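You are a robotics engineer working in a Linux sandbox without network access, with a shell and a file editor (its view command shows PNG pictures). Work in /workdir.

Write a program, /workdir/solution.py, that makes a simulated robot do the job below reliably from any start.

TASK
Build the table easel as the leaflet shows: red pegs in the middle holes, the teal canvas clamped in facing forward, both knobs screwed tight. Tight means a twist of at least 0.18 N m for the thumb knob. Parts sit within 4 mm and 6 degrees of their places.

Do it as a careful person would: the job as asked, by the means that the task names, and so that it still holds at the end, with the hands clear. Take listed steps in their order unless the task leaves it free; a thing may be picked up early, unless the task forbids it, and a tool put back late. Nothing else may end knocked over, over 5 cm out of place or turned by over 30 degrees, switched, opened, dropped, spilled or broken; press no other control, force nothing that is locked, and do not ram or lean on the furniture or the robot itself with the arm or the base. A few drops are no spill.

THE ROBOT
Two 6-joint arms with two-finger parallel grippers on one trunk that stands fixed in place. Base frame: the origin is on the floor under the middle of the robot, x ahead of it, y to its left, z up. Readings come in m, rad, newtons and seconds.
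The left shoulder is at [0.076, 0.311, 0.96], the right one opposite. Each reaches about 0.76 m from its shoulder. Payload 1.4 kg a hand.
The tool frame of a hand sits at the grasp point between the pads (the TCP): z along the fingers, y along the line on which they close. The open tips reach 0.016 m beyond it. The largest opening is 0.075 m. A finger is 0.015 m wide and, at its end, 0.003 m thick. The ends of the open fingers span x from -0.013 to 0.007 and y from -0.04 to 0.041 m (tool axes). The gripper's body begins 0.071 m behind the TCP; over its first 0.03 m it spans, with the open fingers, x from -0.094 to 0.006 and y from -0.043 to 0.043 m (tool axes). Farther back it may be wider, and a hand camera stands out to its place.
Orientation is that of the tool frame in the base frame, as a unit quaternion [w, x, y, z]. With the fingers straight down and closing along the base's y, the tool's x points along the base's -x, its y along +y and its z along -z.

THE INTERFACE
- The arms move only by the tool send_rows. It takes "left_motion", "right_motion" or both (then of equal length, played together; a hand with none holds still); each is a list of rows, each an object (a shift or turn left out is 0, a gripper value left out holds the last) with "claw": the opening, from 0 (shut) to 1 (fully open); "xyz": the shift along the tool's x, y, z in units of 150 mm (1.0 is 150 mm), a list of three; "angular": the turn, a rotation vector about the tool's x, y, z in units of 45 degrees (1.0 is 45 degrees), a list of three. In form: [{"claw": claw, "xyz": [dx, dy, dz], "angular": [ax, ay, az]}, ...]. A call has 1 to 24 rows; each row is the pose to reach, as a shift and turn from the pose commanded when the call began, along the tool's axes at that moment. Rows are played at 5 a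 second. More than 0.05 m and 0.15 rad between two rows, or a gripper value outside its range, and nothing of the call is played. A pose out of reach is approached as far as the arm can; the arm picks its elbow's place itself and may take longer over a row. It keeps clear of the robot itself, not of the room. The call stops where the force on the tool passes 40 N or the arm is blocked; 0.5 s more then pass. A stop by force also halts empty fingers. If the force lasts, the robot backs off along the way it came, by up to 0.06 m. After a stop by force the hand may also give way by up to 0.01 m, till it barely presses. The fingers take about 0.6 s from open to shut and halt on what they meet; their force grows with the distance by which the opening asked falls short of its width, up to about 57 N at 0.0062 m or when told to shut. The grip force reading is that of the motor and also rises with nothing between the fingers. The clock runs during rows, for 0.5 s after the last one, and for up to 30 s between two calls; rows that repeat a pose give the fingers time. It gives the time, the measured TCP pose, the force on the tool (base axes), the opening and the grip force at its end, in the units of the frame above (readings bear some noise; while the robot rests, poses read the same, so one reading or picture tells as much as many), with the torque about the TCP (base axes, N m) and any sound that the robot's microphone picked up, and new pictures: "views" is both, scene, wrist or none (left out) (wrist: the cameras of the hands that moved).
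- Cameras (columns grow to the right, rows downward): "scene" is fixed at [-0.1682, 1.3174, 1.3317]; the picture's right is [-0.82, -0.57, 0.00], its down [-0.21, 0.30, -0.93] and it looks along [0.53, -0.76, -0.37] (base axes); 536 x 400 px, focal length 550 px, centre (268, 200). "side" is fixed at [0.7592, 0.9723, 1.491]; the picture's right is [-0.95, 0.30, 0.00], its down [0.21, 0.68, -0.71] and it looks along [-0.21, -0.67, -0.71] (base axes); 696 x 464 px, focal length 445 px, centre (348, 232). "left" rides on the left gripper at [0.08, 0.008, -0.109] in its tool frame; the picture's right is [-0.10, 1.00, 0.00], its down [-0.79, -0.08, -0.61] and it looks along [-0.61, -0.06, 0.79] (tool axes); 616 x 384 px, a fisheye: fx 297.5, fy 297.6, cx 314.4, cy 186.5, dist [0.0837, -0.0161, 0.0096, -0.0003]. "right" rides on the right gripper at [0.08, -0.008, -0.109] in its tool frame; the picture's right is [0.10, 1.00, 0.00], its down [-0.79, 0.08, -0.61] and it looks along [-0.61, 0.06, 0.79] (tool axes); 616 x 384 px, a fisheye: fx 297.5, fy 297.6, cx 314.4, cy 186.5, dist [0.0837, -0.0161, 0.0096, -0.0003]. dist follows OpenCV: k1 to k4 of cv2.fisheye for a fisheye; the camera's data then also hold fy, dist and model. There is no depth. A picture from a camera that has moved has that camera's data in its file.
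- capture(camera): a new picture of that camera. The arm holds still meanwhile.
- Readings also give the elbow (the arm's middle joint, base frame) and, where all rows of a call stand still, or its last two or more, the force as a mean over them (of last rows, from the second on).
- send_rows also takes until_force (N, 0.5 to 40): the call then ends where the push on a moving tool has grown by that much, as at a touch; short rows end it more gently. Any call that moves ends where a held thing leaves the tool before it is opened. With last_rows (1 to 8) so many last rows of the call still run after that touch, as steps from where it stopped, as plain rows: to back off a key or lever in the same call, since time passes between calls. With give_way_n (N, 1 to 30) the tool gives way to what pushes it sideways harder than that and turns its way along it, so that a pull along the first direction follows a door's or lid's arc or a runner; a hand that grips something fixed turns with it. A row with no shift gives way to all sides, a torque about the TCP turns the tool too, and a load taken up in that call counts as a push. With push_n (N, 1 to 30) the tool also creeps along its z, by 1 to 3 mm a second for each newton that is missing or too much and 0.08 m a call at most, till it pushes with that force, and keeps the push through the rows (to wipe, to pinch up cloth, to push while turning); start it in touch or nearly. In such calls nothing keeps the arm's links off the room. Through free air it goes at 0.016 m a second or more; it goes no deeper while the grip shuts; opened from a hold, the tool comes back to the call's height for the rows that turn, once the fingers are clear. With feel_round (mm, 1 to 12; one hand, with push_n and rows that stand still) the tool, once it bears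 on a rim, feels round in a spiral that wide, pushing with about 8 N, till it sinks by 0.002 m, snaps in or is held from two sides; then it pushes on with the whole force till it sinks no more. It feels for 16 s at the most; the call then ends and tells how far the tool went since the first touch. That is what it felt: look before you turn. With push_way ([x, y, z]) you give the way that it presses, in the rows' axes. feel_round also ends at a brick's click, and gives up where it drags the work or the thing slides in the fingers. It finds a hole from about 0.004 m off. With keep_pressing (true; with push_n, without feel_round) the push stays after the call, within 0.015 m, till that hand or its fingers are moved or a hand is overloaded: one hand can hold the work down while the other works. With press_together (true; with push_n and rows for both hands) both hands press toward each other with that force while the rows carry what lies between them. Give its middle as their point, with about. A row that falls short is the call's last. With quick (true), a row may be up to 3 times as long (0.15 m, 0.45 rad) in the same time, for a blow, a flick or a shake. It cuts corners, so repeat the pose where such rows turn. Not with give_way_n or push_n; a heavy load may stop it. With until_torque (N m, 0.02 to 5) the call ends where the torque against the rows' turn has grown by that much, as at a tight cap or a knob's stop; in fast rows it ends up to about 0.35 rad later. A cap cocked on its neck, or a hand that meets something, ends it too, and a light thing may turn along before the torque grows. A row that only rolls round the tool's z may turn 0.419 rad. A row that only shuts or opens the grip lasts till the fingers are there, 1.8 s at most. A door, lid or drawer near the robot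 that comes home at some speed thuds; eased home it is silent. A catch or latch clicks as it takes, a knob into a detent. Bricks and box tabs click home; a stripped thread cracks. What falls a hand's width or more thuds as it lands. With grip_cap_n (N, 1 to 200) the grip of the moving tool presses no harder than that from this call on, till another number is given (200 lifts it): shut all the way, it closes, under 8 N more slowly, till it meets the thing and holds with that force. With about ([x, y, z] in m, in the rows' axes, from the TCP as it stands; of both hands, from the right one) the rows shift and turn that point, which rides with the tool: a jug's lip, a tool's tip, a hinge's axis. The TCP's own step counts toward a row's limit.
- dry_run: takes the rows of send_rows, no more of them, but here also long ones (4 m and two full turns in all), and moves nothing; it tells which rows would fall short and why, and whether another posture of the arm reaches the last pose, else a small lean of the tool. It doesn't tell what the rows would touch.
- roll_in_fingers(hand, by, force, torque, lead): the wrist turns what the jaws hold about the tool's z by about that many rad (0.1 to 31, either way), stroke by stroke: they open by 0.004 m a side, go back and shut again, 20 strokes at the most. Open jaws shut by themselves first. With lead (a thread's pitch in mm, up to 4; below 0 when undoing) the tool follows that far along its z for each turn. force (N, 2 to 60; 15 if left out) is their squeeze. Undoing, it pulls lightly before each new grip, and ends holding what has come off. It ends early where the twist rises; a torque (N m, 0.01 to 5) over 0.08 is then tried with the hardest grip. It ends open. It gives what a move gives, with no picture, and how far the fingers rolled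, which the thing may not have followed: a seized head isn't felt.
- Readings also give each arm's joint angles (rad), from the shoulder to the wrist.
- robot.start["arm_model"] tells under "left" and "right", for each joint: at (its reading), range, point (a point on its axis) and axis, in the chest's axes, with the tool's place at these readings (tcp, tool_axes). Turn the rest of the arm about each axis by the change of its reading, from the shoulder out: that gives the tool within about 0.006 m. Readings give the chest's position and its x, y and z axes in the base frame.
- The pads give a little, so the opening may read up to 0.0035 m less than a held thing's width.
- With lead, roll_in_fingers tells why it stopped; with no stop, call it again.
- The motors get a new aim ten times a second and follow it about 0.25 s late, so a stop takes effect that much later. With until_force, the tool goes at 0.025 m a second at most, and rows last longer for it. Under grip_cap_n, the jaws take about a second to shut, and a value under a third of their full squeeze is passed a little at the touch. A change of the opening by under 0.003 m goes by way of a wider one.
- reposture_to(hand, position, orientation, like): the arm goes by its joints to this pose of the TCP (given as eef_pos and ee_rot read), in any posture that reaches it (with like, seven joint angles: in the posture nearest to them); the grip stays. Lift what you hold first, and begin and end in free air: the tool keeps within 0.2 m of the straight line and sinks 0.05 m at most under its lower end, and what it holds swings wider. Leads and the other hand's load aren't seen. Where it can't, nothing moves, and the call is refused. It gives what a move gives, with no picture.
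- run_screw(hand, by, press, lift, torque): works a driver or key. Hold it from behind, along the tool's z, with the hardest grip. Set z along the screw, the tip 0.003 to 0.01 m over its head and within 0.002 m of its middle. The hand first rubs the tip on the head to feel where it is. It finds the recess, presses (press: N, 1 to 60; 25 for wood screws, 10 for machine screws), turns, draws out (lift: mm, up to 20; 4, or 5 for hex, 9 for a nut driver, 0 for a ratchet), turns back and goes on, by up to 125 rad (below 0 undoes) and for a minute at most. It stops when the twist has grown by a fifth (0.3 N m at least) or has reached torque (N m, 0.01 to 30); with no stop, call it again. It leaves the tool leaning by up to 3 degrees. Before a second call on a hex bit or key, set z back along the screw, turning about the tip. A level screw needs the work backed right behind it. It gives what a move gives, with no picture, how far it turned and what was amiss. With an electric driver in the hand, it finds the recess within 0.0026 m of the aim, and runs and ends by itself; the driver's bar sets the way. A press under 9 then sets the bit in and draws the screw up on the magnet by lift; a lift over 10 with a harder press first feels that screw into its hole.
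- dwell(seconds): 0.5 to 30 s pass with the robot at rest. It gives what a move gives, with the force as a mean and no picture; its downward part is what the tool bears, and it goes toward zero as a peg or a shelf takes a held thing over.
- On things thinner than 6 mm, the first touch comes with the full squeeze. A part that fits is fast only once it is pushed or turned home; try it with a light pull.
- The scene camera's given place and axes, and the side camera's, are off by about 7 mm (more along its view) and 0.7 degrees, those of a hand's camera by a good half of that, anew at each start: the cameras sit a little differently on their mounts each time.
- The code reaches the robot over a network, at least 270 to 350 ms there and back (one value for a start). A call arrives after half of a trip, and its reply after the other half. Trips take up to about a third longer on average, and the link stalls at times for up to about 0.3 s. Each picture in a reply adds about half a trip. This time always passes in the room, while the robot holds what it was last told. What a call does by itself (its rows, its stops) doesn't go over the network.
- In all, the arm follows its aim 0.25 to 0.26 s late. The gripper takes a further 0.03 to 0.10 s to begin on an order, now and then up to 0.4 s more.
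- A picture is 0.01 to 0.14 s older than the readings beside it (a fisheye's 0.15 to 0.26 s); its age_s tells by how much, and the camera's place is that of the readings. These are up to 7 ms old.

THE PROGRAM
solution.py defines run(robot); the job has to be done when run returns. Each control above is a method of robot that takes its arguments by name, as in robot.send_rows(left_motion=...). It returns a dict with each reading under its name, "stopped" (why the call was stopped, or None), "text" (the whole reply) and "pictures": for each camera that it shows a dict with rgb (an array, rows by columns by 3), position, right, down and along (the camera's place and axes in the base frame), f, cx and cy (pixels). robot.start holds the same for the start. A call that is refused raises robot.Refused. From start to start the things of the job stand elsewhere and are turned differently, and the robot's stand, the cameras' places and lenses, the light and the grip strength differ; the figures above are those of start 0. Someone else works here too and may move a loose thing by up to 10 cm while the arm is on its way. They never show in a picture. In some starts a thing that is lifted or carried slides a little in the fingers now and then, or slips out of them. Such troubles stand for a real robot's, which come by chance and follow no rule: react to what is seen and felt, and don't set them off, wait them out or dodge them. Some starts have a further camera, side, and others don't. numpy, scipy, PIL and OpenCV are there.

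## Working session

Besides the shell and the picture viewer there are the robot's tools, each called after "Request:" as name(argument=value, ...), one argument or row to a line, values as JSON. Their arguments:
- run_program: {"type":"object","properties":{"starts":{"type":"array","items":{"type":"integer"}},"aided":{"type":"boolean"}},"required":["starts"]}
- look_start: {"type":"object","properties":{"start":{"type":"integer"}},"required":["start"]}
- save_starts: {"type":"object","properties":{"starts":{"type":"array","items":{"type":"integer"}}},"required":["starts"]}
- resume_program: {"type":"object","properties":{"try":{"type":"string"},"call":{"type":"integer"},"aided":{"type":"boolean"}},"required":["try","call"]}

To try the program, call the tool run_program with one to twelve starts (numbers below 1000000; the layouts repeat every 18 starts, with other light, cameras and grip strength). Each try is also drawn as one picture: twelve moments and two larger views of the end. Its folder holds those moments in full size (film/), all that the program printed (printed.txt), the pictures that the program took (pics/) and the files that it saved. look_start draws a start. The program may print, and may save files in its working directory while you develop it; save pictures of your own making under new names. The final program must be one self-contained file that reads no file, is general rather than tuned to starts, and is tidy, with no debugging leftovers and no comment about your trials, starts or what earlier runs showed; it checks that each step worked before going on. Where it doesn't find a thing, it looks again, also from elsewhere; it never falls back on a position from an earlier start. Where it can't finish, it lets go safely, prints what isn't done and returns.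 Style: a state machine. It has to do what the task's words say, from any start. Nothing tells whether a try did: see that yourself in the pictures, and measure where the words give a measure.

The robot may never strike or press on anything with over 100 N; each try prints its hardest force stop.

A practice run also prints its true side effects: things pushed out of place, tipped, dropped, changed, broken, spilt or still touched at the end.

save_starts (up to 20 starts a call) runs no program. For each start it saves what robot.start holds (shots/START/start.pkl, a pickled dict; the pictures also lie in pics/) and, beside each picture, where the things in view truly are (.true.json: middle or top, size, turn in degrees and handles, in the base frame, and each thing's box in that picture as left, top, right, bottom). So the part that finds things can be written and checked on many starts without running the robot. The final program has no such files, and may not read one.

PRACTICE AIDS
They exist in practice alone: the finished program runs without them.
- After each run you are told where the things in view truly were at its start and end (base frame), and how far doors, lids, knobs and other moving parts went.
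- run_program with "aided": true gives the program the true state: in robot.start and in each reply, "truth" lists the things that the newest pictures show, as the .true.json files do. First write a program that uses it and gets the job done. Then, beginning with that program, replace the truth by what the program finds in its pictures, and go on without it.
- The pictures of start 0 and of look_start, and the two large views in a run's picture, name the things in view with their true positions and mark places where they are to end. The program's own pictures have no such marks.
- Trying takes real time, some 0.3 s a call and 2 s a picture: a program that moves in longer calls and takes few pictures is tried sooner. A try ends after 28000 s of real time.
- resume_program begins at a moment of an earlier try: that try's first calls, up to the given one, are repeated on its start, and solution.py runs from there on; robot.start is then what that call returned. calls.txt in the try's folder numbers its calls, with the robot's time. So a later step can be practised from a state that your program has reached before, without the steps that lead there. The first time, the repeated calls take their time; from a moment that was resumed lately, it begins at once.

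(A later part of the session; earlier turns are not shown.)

```bash
cd /workdir && wc -l src/*.py && cat src/e_belief.py
```

```text
   165 src/a_geom.py
   152 src/b_shapes.py
   123 src/c_parts.py
   240 src/d_vision.py
   337 src/e_belief.py
   331 src/f_motion.py
    93 src/g_survey.py
   233 src/ga_finding.py
   386 src/h_plans.py
   210 src/i_stand.py
   277 src/j_hands.py
   399 src/k_fitting.py
   137 src/l_screwing.py
   252 src/m_pushing.py
   573 src/n_job.py
  3908 total
from d_vision import *

# ---------------------------------------------------------------- what is believed about arms and parts

# Standard deviations of an arm's unknowns. Its joints truly stand off their readings by an offset,
# a gain, a sag under gravity and a play that changes with every move; its camera and its fingers
# sit a little off their places.
ARM_DOUBT = np.concatenate([
    vec(15, 30, 35, 45, 25, 30), vec(8, 10, 14, 10, 5, 4), vec(0, 2, 4, 12, 15, 12),
    vec(3.5, 2.5, 2.5, 3, 3, 3), vec(3, 3, 5, 12, 12, 12), vec(1, 1, 1, 6, 6, 6)]) * 1e-3
OFFSET, GAIN, SAG, PLAY, MOUNT, TIP = (slice(6 * k, 6 * k + 6) for k in range(6))
USUAL_JOINTS = vec(0, 0.6, 1.7, 0.5, 0, 0)
PLAY_KEPT = vec(0.75, 1, 1, 1, 0.97, 0.97)
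MOST_BODIES = 17

PAINT = {"foot": ("wood",), "upright": ("wood",), "ledge": ("wood",), "rail": ("wood",),
         "clamp": ("maroon",), "peg": ("red",), "knob": ("black",), "cup": ("steel", "black"),
         "canvas": ("teal", "linen"), "peg block": ("brown",), "canvas block": ("brown",),
         "leaflet": ("white",)}


def nudge(v):
    return pose(rotation(v[3:]), v[:3])


def lever(T, pivot):
    """Turns a small motion in the frame T into one of the pivot, along the base's axes."""
    R = T[:3, :3]
    return np.block([[R, np.cross(R.T, pivot - T[:3, 3]).T], [np.zeros((3, 3)), R]])


def fit_floor(camera, shape, T):
    """The covariance of the error that all of a shape's edges in one picture share."""
    ray = apply(T, shape.middle) - camera[:3, 3]
    across = 1e-4 + 8e-4 * norm(ray) + 3e-3 * norm(ray) ** 2
    floor = np.diag(np.repeat([across, 1e-3 + across / shape.radius / 2], 3) ** 2)
    floor[:3, :3] += np.outer(ray, ray) * (across / shape.radius / 2) ** 2
    return floor


def hand_shapes(opening, T):
    return [(jaws(round(opening * 1000)), T), (PALM, T @ shift(0, 0, 0.004))]


def gravity_torques(hand, q):
    T, places, ways = forward(hand, q, True)
    weights = ((12, places[..., 1:3, :].mean(-2)), (9, places[..., 2:4, :].mean(-2)),
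               (5, places[..., 4, :]), (7, T[..., :3, :] @ vec(-0.04, 0, -0.1, 1)))
    torques = np.zeros(np.shape(q))
    for (weight, centre), last in zip(weights, (2, 3, 4, 6)):
        arm = np.cross(centre[..., None, :] - places, -weight * EZ)
        torques[..., :last] += (ways * arm).sum(-1)[..., :last]
    return torques - vec(0, 6, 3, 0, 0, 0)


class Arm:
    """An arm's readings, its last command and its errors as far as they are known."""

    def __init__(self, hand, first, mount):
        self.hand, self.mount = hand, mount
        self.slots = slice(first, first + len(ARM_DOUBT))
        self.errors = np.zeros(len(ARM_DOUBT))
        self.q, self.opening, self.force = np.zeros(6), FULL_OPENING, np.zeros(3)
        self.table_colours = []
        self.command, self.aim, self.lens = np.eye(4), self.q, None
        self.bias, self.rests, self.recent = np.zeros(6), 0, {}

    def terms(self, q):
        return np.ones(6), q - USUAL_JOINTS, gravity_torques(self.hand, q), np.ones(6)

    def joint_errors(self, q):
        return sum(self.errors[part] * term
                   for part, term in zip((OFFSET, GAIN, SAG, PLAY), self.terms(q)))

    def links(self, q):
        T, places, ways = forward(self.hand, q + self.joint_errors(q), True)
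        return T @ nudge(self.errors[TIP]), places, ways

    def tool(self, q=None):
        """Where the tool truly is at these readings."""
        q = self.q if q is None else q
        key = q.tobytes() + self.errors.tobytes()
        if key not in self.recent:
            self.recent = {**dict(list(self.recent.items())[-20:]), key: self.links(q)[0]}
        return self.recent[key]

    def camera_in_tool(self):
        return self.mount @ nudge(self.errors[MOUNT])

    def solve(self, T):
        """The readings at which the tool is truly at T, and the room that the joints have there."""
        true, bend = inverse(self.hand, T @ inv(nudge(self.errors[TIP])))
        q = true - self.joint_errors(true - self.errors[OFFSET])
        return q, joint_room(q, bend)

    def jacobian(self, pivot, with_mount):
        """How a point of the tool (or of the camera) moves with this arm's errors."""
        T, places, ways = self.links(self.q)
        joints = np.vstack([np.cross(ways, pivot - places).T, ways.T])
        return np.hstack([joints * term for term in self.terms(self.q)]
                         + [lever(T @ self.camera_in_tool(), pivot) * with_mount, lever(T, pivot)])

    def gripper(self):
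        return hand_shapes(self.opening, self.tool())


class Body:
    """A thing in the room: on the table (no parent), in a hand (an Arm) or on another body.
    missed counts the pictures in a row that should have shown it and did not."""

    def __init__(self, kind, slots, T):
        self.kind, self.shape, self.slots = kind, SHAPES[kind], slots
        self.parent, self.local, self.missed = None, T, 0
        self.home = self.last_rest = T

    @property
    def pose(self):
        return frame_of(self.parent) @ self.local

    @property
    def middle(self):
        return apply(self.pose, self.shape.middle)

    def looks_from(self, eye):
        """The shape and the colours to go by; from in front, those of the canvas's painted face."""
        if self.kind == "canvas" and unit(eye - self.middle) @ self.pose[:3, 1] < -0.25:
            return PAINTING, ("teal",)
        return self.shape, PAINT[self.kind]


def frame_of(parent):
    if parent is None:
        return np.eye(4)
    return parent.tool() if isinstance(parent, Arm) else parent.pose


class Belief:
    """A Kalman filter over both arms' errors and the poses of all bodies."""

    def __init__(self, mounts):
        n = len(ARM_DOUBT)
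        self.arms = {hand: Arm(hand, k * n, mounts[hand]) for k, hand in enumerate(HANDS)}
        self.bodies, self.table = [], None
        self.spread = np.zeros((2 * n + 6 * MOST_BODIES,) * 2)
        self.random = np.random.default_rng(0)
        for arm in self.arms.values():
            self.reset(arm.slots, np.diag(ARM_DOUBT ** 2))

    def reset(self, slots, spread):
        self.spread[slots, :] = self.spread[:, slots] = 0
        self.spread[slots, slots] = spread

    def all(self, kind):
        return [body for body in self.bodies if body.kind == kind]

    def placed(self, without=()):
        """The bodies as (shape, pose), but for these and what they carry."""
        return [(body.shape, body.pose) for body in self.bodies
                if body not in without and (body.parent is None or body.parent not in without)]

    def held(self, arm):
        return next((body for body in self.bodies if body.parent is arm), None)

    def add(self, kind, T, doubt):
        self.bodies.append(self.suppose(kind, T, doubt, len(self.bodies)))
        return self.bodies[-1]

    def suppose(self, kind, T, doubt, number=MOST_BODIES - 1):
        """A body at T that is not counted among the known ones."""
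        first = 2 * len(ARM_DOUBT) + 6 * number
        body = Body(kind, slice(first, first + 6), T)
        self.put(body, None, T, doubt)
        return body

    @contextlib.contextmanager
    def lacking(self, bodies):
        """For a while, leave these bodies and what they carry out of the known ones."""
        known = self.bodies
        self.bodies = [b for b in known if b not in bodies and b.parent not in bodies]
        try:
            yield
        finally:
            self.bodies = known

    @property
    def foot(self):
        return self.all("foot")[0]

    def block_under(self, body):
        return next((block for block in self.bodies if body in self.riders(block)), None)

    def riders(self, body):
        """What stands in this block."""
        return [b for b in self.bodies if b.parent is None and body.kind == b.kind + " block"
                and b.pose[2, 2] > 0.9 and body.shape.depth(apply(inv(body.pose), b.pose[:3, 3])) < 0.004]

    def put(self, body, parent, T, doubt):
        """Start anew with the body at T, carried by the parent. See loosen for the doubt."""
        body.parent, body.local = parent, inv(frame_of(parent)) @ T
        body.last_rest = T if parent is None else body.last_rest
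        self.reset(body.slots, 0)
        self.loosen(body, doubt)

    def loosen(self, body, doubt, axes=None):
        """Add doubt about a body's pose: three shifts and three turns about a frame's axes
        (the base's axes at the body's middle, unless a frame is given)."""
        axes = shift(*body.middle) if axes is None else axes
        A = np.linalg.solve(lever(body.pose, body.middle), lever(axes, body.middle))
        A[5] *= body.kind not in ROUND
        self.spread[body.slots, body.slots] += A @ np.diag(np.square(doubt)) @ A.T

    def arm_moved(self, arm, q):
        way = np.abs(q - arm.q).max()
        arm.q = q
        if way > 0.002:
            kept = PLAY_KEPT * np.exp(-way / 0.6)
            play = slice(arm.slots.start + PLAY.start, arm.slots.start + PLAY.stop)
            arm.errors[PLAY] *= kept
            self.spread[play, :] *= kept[:, None]
            self.spread[:, play] *= kept
            self.spread[play, play] += np.diag((1 - kept ** 2) * ARM_DOUBT[PLAY] ** 2)

    def jacobian(self, thing, pivot, with_mount=False):
        """How a point that rides with a body or an arm moves with all the unknowns."""
        J = np.zeros((6, len(self.spread)))
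        while isinstance(thing, Body):
            J[:, thing.slots] = lever(thing.pose, pivot)
            thing = thing.parent
        if thing is not None:
            J[:, thing.slots] = thing.jacobian(pivot, with_mount)
        return J

    def doubt_between(self, a, b, point):
        """The covariance of how a stands to b, at this point."""
        J = self.jacobian(a, point) - self.jacobian(b, point)
        return J @ self.spread @ J.T

    def camera(self, view):
        arm = self.arms[view.hand]
        self.arm_moved(arm, view.q)
        return arm.tool() @ arm.camera_in_tool()

    def scenery(self, view, without=None):
        """Everything that may stand in the camera's way in a view, as (shape, pose)."""
        return [(body.shape, body.pose) for body in self.bodies if body is not without] + view.hands(self)

    def fit(self, view, body):
        camera = self.camera(view)
        J = self.jacobian(body, body.middle) - self.jacobian(self.arms[view.hand], body.middle, True)
        alike = [(other.shape, other.pose) for other in self.bodies
                 if other is not body and set(PAINT[other.kind]) & set(PAINT[body.kind])]
        floor, (shape, colours) = fit_floor(camera, body.shape, body.pose), body.looks_from(camera[:3, 3])
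        fit = Fit(view, camera, shape, body.pose, colours, J @ self.spread @ J.T + floor,
                  self.scenery(view, body), alike, self.random)
        fit.jacobian, fit.floor, fit.doubtful = J, floor, fit.quality < 0.75 and fit.lines > 12
        if "linen" in colours and fit.quality < 0.75:  # bare linen is as pale as the walls
            fit.quality = fit.evidence = fit.lines = 0.0
        return fit

    def learn(self, fit, body=None):
        """Take a fit into the belief, unless it would sink this part of the easel into the others."""
        link = self.spread @ fit.jacobian.T
        spread = fit.jacobian @ link + fit.floor
        change = link @ np.linalg.solve(spread, fit.motion)
        if body and isinstance(body.parent, Body):
            before, after = (overlap(body.kind, T) for T in (body.local, body.local @ nudge(change[body.slots])))
            if after > max(before, 0.005):
                print("  refused fit", body.kind, "%.1f" % (after * 1e3))  #D
                return
        self.spread -= link @ np.linalg.solve(np.eye(6) + fit.precision @ spread, fit.precision) @ link.T
        self.spread = (self.spread + self.spread.T) / 2
        self.correct(change)

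    def learn_seated(self, body, depth):
        """Learn that a body which seemed to be at this depth has gone all the way down."""
        link = self.spread[body.slots.start + 2].copy()
        gain = link / (link[body.slots.start + 2] + 0.0002 ** 2)
        self.spread -= np.outer(gain, link)
        self.correct(-depth * gain)

    def correct(self, change):
        for arm in self.arms.values():
            arm.errors += change[arm.slots]
        for body in self.bodies:
            body.local = body.local @ nudge(change[body.slots])

    def observe(self, view, bodies, needed=None):
        """Fit these bodies to the picture in turn and learn from the good fits; for the needed
        one, a fair fit will do."""
        fits = {}
        for body in bodies:
            fit = self.fit(view, body)
            if fit.doubtful and (fit.lines or isinstance(body.parent, Arm)):
                before = self.spread.copy()
                self.unsettle(body)
                wider = self.fit(view, body)
                moves_easel = body.kind == "upright" and isinstance(body.parent, Body) and wider.lines < 45
                if wider.quality > max(0.85 if moves_easel else GOOD_FIT, fit.quality + 0.15):
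                    fit = wider
                else:
                    self.spread = before
            if fit.good or body is needed and fit.quality > FAIR_FIT:
                self.learn(fit, body)
                body.missed = 0
            elif fit.lines > 15 and fit.quality < NO_FIT and (body is needed or body.parent is None):
                body.missed += 1
            fits[body] = fit
        return fits

    def unsettle(self, body):
        """Allow for the body having been pushed, or having slid in the fingers. An upright
        can only rock in its mortise or go with the foot."""
        if body.parent is None:
            self.loosen(body, (0.006, 0.006, 0, 0, 0, 0.06))
        elif isinstance(body.parent, Arm):
            self.loosen(body, (0.004, 0.0005, 0.004, 0.02, 0.12, 0.02), body.parent.tool())
        elif body.kind == "upright":
            self.unsettle(body.parent)
            self.loosen(body, (0, 0, 0, 0.012, 0.012, 0.005), body.pose)
        else:
            self.loosen(body, (0.002, 0.002, 0.008, 0.04, 0.03, 0.01), body.pose)

    def seat_camera(self, view):
        """Learn from the open fingers' outlines how the camera sits on the hand. Seen from
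        behind, the rounded fingertips look a little short."""
        arm = self.arms[view.hand]
        shape = jaws(round(arm.opening * 1000))
        camera, T = self.camera(view), arm.tool() @ shift(0, 0, -0.0018)
        pivot = apply(T, shape.middle)
        J = self.jacobian(arm, pivot) - self.jacobian(arm, pivot, True)
        floor = fit_floor(camera, shape, T)
        fit = Fit(view, camera, shape, T, ("black", "steel"), J @ self.spread @ J.T + floor,
                  [(PALM, T @ shift(0, 0, 0.012))], [], self.random)
        fit.jacobian, fit.floor = J, floor
        if fit.quality > 0.5:
            self.learn(fit)
        return fit
```

```bash
cd /workdir && cat src/f_motion.py
```

```text
from e_belief import *

# ---------------------------------------------------------------- keeping clear

FAR = 0.03
TRAVEL_GAP, TIGHT_GAP = 0.018, 0.009
LINK_RADIUS = 0.042


class Trouble(Exception):
    """A step did not work; the text says what was seen or felt."""


class Stopped(Trouble):
    """A move ended early: on a force, on a torque or because the arm was blocked."""


class Unsuited(Trouble):
    """The easel does not stand well for a step."""


def link_balls(places, ways):
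    """Centres of balls that cover an arm: upper arm, bent forearm, wrist and the motor that stands out from it."""
    shares, hump = np.linspace(0, 1, 6)[:, None], vec(0, 0.1, 0.13, 0.09, 0.045, 0)[:, None]
    upper, fore = (places[..., k, None, :] * (1 - shares) + places[..., k + 1, None, :] * shares for k in (1, 2))
    fore = fore + hump * np.cross(places[..., 3:4, :] - places[..., 2:3, :], ways[..., 2:3, :])
    wrist = places[..., 4:5, :] + vec(0, 0.067)[:, None] * ways[..., 4:5, :]
    return np.concatenate([upper[..., 1:5, :], fore, wrist], -2)


def lowest(shape, poses):
    """How far the shape keeps above the table at each pose."""
    return (poses[:, 2, :3] @ shape.corners.T).min(1) + poses[:, 2, 3] - TABLE_Z


def hand_gaps(poses, opening, obstacles, on_table=False):
    """The least gap, up to FAR, of a hand at each of these poses. With on_table, the fingertips
    may come down to the table."""
    fingers = jaws(round(opening * 1000))
    gaps = [lowest(PALM, poses), lowest(CAMERA, poses), np.full(len(poses), FAR)]
    tips = lowest(fingers, poses)
    gaps.append(np.where(tips > -0.0015, FAR, tips) if on_table else tips)
    gaps += [shape_gap(shape, poses, still, T, FAR)
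             for shape in (fingers, PALM, CAMERA) for still, T in obstacles]
    return np.min(gaps, axis=0)


class Room:
    """What an arm has to keep clear of, with its opening and its load as (shape, pose in the
    tool)."""

    def __init__(self, arm, opening, obstacles, load=None, other=None):
        self.arm, self.opening, self.load = arm, opening, load
        self.obstacles, self.other = list(obstacles), other

    def gaps(self, Q, on_table=False):
        """The least gap, up to FAR, at each of these joint readings. With on_table, the
        fingertips and the load may come down to the table."""
        poses, *joints = self.arm.links(np.atleast_2d(Q))
        balls, trunk = link_balls(*joints), [(TRUNK, np.eye(4))]
        gaps = [hand_gaps(poses, self.opening, self.obstacles + trunk, on_table)]
        moving = [(shape, poses) for shape in (jaws(round(self.opening * 1000)), PALM, CAMERA)]
        if self.load:
            shape, where = self.load[0], poses @ self.load[1]
            moving.append((shape, where))
            gaps += [shape_gap(shape, where, still, T, FAR) for still, T in self.obstacles + trunk]
            gaps += [] if on_table else [lowest(shape, where)]
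        for still, T in self.obstacles:
            gaps.append(still.gap(apply(inv(T), balls), FAR + LINK_RADIUS).min(1) - LINK_RADIUS)
        if self.other:
            gaps += self.gaps_to_other_arm(moving, balls)
        return np.min(gaps, axis=0)

    def gaps_to_other_arm(self, moving, balls):
        extra = 0.012
        T, *joints = self.other.links(self.other.q)
        theirs, reach = link_balls(*joints), FAR + LINK_RADIUS + extra
        gaps = [np.linalg.norm(balls[:, :, None] - theirs, axis=3).min((1, 2)) - 2 * LINK_RADIUS]
        for shape, where in moving:
            local = (theirs - where[:, None, :3, 3]) @ where[:, :3, :3]
            gaps.append(shape.gap(local, reach).min(1) - LINK_RADIUS)
        for still in (jaws(round(self.other.opening * 1000)), PALM, CAMERA):
            gaps.append(still.gap(apply(inv(T), balls), reach).min(1) - LINK_RADIUS)
            gaps += [shape_gap(shape, where, still, T, FAR + extra) for shape, where in moving]
        return [gap - extra for gap in gaps]

    def route(self, start, goal, random, patience):
        """Waypoints of a clear way between two postures, or None. Two trees of ways grow from
        the ends; near the ends, the way may be as tight as they are."""
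        ends, widening, wanted = np.minimum(self.gaps([start, goal]) - 0.002, TRAVEL_GAP), 0.25, TRAVEL_GAP

        def advance(a, b):
            """How far from a toward b the way is clear."""
            Q = np.linspace(a, b, 2 + int(joint_way(a, b) / 0.010))
            needed = np.minimum(np.minimum(ends[0] + widening * joint_way(Q, start),
                                           ends[1] + widening * joint_way(Q, goal)), wanted)
            for first in range(1, len(Q), 16):
                tight = np.flatnonzero(self.gaps(Q[first:first + 16]) < needed[first:first + 16])
                if len(tight):
                    return Q[max(first + tight[0] - 2, 0)]
            return b

        if advance(start, goal) is goal:
            return [start, goal]
        trees = [[start]], [[goal]]
        for attempt in range(patience):
            mine, theirs = trees[attempt % 2], trees[1 - attempt % 2]
            widening, wanted = 0.25 / (1 + attempt / 40), np.interp(attempt, (100, 250), (TRAVEL_GAP, TIGHT_GAP))
            way = stem = mine[random.integers(len(mine)) * (random.random() < 0.7)]
            for q in self.waypoints(way[-1], theirs[0][0], attempt, random):
                via = advance(way[-1], q)
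                way = way + [via] * int(joint_way(via, way[-1]) > 0.015)
                if via is not q:
                    break
            if len(way) == len(stem):
                continue
            mine.append(way)
            via = way[-1]
            for rest in (theirs[0], min(theirs, key=lambda w: joint_way(w[-1], via)))[len(theirs) == 1:]:
                if advance(via, rest[-1]) is rest[-1]:
                    way = mine[-1] + rest[::-1]
                    way, k = way[::-1] if attempt % 2 else way, 1
                    while k < len(way) - 1:
                        if advance(way[k - 1], way[k + 1]) is way[k + 1]:
                            del way[k]
                        else:
                            k += 1
                    return way
        return None

    def waypoints(self, near, far, attempt, random):
        """Postures worth trying on the way: raised, drawn back, and more random as attempts
        fail; now and then steps along a straight line, as out of a narrow place."""
        wild = min(attempt / 60, 1) * random.random()
        q = near + random.uniform(0, 0.6) ** 2 * (far - near) * (random.random() > wild)
        T = forward(self.arm.hand, q + random.normal(0, 0.02 + 0.3 * wild ** 2, 6))
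        inward = unit((arm_base(self.arm.hand) - T[:3, 3]) * vec(1, 1, 0))
        T = moved(T, random.uniform(0, 0.4) ** 2 * EZ + random.uniform(0, 0.33) ** 2 * inward
                  - random.uniform(0, 0.3) ** 2 * T[:3, 2] + random.normal(0, 0.06 * wild, 3))
        poses = [T]
        if wild > 0.8:
            T = forward(self.arm.hand, near)
            step = 0.025 * random.choice([EZ, -T[:3, 2]])
            poses = [moved(T, k * step) for k in range(1, random.integers(2, 9))]
        return np.clip(inverse(self.arm.hand, np.array(poses))[0], JOINT_LOW + vec(1, 1, 3, 1, 1, 1) / 10, JOINT_HIGH - 0.1)


def joint_way(a, b):
    """About how far the hand's farthest point travels between two postures."""
    return np.linalg.norm((a - b) * vec(0.55, 0.5, 0.4, 0.28, 0.22, 0.14), axis=-1)


# ---------------------------------------------------------------- moving the arms

# How far a joint's command has to lead before friction lets the joint follow.
STICTION = vec(4, 17, 13, 13, 10, 7) * 1e-3
SHAKE = STICTION * vec(1, 1, -1, 1, 1, 1)
STIFFNESS = vec(80, 80, 80, 10, 10, 10)
DROOP = vec(0, 1.5, 3.3, -1, 0, 0) * 1e-3
WEIGHT = {"upright": 0.4, "ledge": 1.1, "canvas": 0.6, "clamp": 0.5, "rail": 0.2}


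def tool_reading(reply, hand):
    w, x, y, z = reply[hand + "_ee_rot"]
    return pose(Rotation.from_quat([x, y, z, w]).as_matrix(), reply[hand + "_eef_pos"])


def give(arm, Q, force, point):
    """By how much the commands must lead the joints for a point of the tool to exert this force."""
    T, places, ways = arm.links(Q)
    levers = (T[..., :3, :] @ np.r_[point, 1])[..., None, :] - places
    return (ways * np.cross(levers, force)).sum(-1) / STIFFNESS


def shaken(Q, strength):
    """These postures with a small shake added, which keeps the joints from sticking."""
    return Q + (strength * (-1) ** np.arange(len(Q)))[:, None] * SHAKE


class Driver:
    """Moves the arms and takes pictures, and keeps the belief's readings up to date."""

    def __init__(self, robot):
        self.robot, start = robot, robot.start
        self.belief = Belief({hand: inv(tool_reading(start, hand)) @ camera_pose(start["pictures"][hand])
                              for hand in HANDS})
        self.arms = self.belief.arms
        self.read(start)
        for hand, arm in self.arms.items():
            arm.command, arm.lens = tool_reading(start, hand), Lens(start["pictures"][hand])
            arm.aim = arm.q

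    def other(self, arm):
        return next(a for a in self.arms.values() if a is not arm)

    def read(self, reply):
        self.reply = reply
        for hand, arm in self.arms.items():
            self.belief.arm_moved(arm, inverse(hand, tool_reading(reply, hand))[0])
            arm.opening = reply[hand + "_opening"]
            arm.force = np.array(reply[hand + "_contact_force"], float)
        return reply

    def picture(self, arm):
        return View(self.arms, arm.hand, self.robot.capture(camera=arm.hand)["pictures"][arm.hand])

    def room(self, arm, opening=None):
        """The arm's surroundings as they are believed to be now."""
        held = self.belief.held(arm)
        return Room(arm, arm.opening if opening is None else opening, self.belief.placed(without=[held]),
                    held and (held.shape, held.local), self.other(arm))

    def send(self, arm, poses, opening=None, **options):
        """Command these poses, one per row."""
        for first in range(0, len(poses), 24):
            rows = []
            for T in poses[first:first + 24]:
                step = inv(arm.command) @ T
                rows.append({"xyz": (step[:3, 3] / 0.15).tolist(),
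                             "angular": (rotvec(step) / (np.pi / 4)).tolist()})
                if opening is not None:
                    rows[-1]["claw"] = float(np.clip(opening / FULL_OPENING, 0, 1))
            reply = self.read(self.robot.send_rows(**{arm.hand + "_motion": rows}, **options))
            arm.command = T
            held = self.belief.held(arm)
            stop = reply["stopped"] or "out of reach" in reply["text"] and "the arm fell short of its way"
            if stop:
                self.resume(arm, reply)
            if held and opening is None and arm.opening < EMPTY:
                raise Trouble(f"the jaws are empty: the {held.kind} has slipped out")
            if stop:
                raise Stopped(stop.split(";")[0])
        return reply

    def resume(self, arm, reply):
        """After a call that ended where it liked, command the pose at which the tool rests."""
        arm.command, arm.aim = tool_reading(reply, arm.hand), arm.q
        try:
            self.read(self.robot.reposture_to(hand=arm.hand, position=list(reply[arm.hand + "_eef_pos"]),
                                              orientation=list(reply[arm.hand + "_ee_rot"])))
        except self.robot.Refused:
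            pass

    def play(self, arm, Q, **options):
        """Command these joint readings, one per row; steps that are too long are divided."""
        Q, held = np.array(Q) + arm.bias - DROOP, self.belief.held(arm)
        if held:
            Q += give(arm, Q, WEIGHT.get(held.kind, 0.0) * EZ, apply(held.local, held.shape.middle))
        Q = np.clip(Q, JOINT_LOW - 0.02, JOINT_HIGH + 0.02)
        poses, last = [], arm.command
        for T in forward(arm.hand, Q):
            distance, angle = apart(last, T)
            n = 1 + int(max(distance / 0.048, angle / 0.145))
            poses += [blend(last, T, (k + 1) / n) for k in range(n)]
            last = T
        return self.send(arm, poses, **options)

    def paced(self, arm, way, speed):
        """Postures along these waypoints, one per row, at up to this speed and gently at the ends."""
        Q = np.vstack([np.linspace(a, b, 2 + int(joint_way(a, b) / 0.004)) for a, b in zip(way, way[1:])])
        T = forward(arm.hand, Q)
        cosines = (np.einsum("nij,nij->n", T[1:, :3, :3], T[:-1, :3, :3]) - 1) / 2
        rows = np.max([np.linalg.norm(np.diff(T[:, :3, 3], axis=0), axis=1) / (0.2 * speed),
                       np.arccos(np.clip(cosines, -1, 1)) / min(0.13, speed),
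                       np.abs(np.diff(Q[:, 2])) / np.clip(0.15 * Q[1:, 2], 0.04, 0.2)], axis=0)
        rows = np.r_[0, np.cumsum(rows + 1e-9)]
        n = int(rows[-1] + 2.5)
        steps = np.minimum(np.minimum(np.arange(1, n + 1), np.arange(n, 0, -1)) / 2.5, 1)
        at = np.cumsum(steps) / steps.sum() * rows[-1]
        return np.column_stack([np.interp(at, rows, joint) for joint in Q.T])

    def follow(self, arm, way, speed, **options):
        """Go along the waypoints, leading each joint by its friction."""
        Q = self.paced(arm, way, speed)
        lead, leads = np.zeros(6), []
        for step in np.diff(np.vstack([way[0], Q]), axis=0):
            lead = np.clip(lead + 4 * step, -0.7 * STICTION, 0.7 * STICTION)
            leads.append(lead)
        arm.aim = way[-1]
        return self.play(arm, np.vstack([Q + leads, Q[-1] + lead]), **options)

    def travel(self, arm, goal, speed=0.2, opening=None, patience=400):
        """Go to a posture along a clear way. If the arm is stopped, it steps back and tries
        once more, slowly."""
        widest = None if opening is None else max(opening, arm.opening)
        for last_try in (False, True):
            way = self.room(arm, opening=widest).route(arm.q, goal, self.belief.random, patience)
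            if way is None:
                raise Trouble(f"no clear way for the {arm.hand} arm")
            arm.bias, arm.rests = np.zeros(6), 0
            try:
                self.follow(arm, way, 0.08 if last_try or len(way) > 4 else speed, opening=opening)
                return
            except Stopped:
                Q = np.vstack([way[0], self.paced(arm, way, 0.1)])
                here = np.argmin(joint_way(Q, arm.q))
                self.follow(arm, [arm.q, *Q[max(here - 4, 0):here + 1][::-1]], 0.08)
                if last_try:
                    raise

    def straight(self, arm, start, goal, count=None):
        """Postures that take the tool along a straight line."""
        count = count or 2 + int(apart(start, goal)[0] / 0.01)
        return arm.solve(np.array([blend(start, goal, s) for s in np.linspace(0, 1, count)]))[0]

    def line(self, arm, goal, speed=0.06, **options):
        return self.follow(arm, self.straight(arm, arm.tool(), goal), speed, **options)

    def glide(self, arm, goal, step=0.002, shake=1.3, push=None, **options):
        """Go straight to the goal in small, shaken steps, so that friction leaves little of a
        miss. push is a force and the point of the tool that is to exert it."""
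        start = arm.tool(arm.aim)
        distance, angle = apart(start, goal)
        Q = self.straight(arm, start, goal, 2 + int(max(distance / step, angle / 0.02)))[1:]
        arm.aim, tail = Q[-1], shake * vec(1, 1, 0.9, 0.75, 0.55, 0)
        Q = shaken(np.vstack([Q, np.tile(Q[-1], (6, 1))]), np.r_[np.full(len(Q), shake), tail])
        return self.play(arm, Q + (give(arm, Q, *push) if push else 0), **options)

    def hover(self, arm, goal, step=0.004):
        """Glide to a goal in free air, and make up from then on for the sag that shows there."""
        self.glide(arm, goal, step)
        arm.rests = min(arm.rests + 1, 4)
        arm.bias = arm.bias + (arm.aim - arm.q) / (arm.rests + 0.7)

    def relax(self, arm):
        """Stop pressing on whatever the tool touches."""
        arm.aim = arm.q
        self.play(arm, [arm.q, arm.q])

    def jaws_to(self, arm, opening, **options):
        return self.send(arm, [arm.command] * 2, opening, **options)
```

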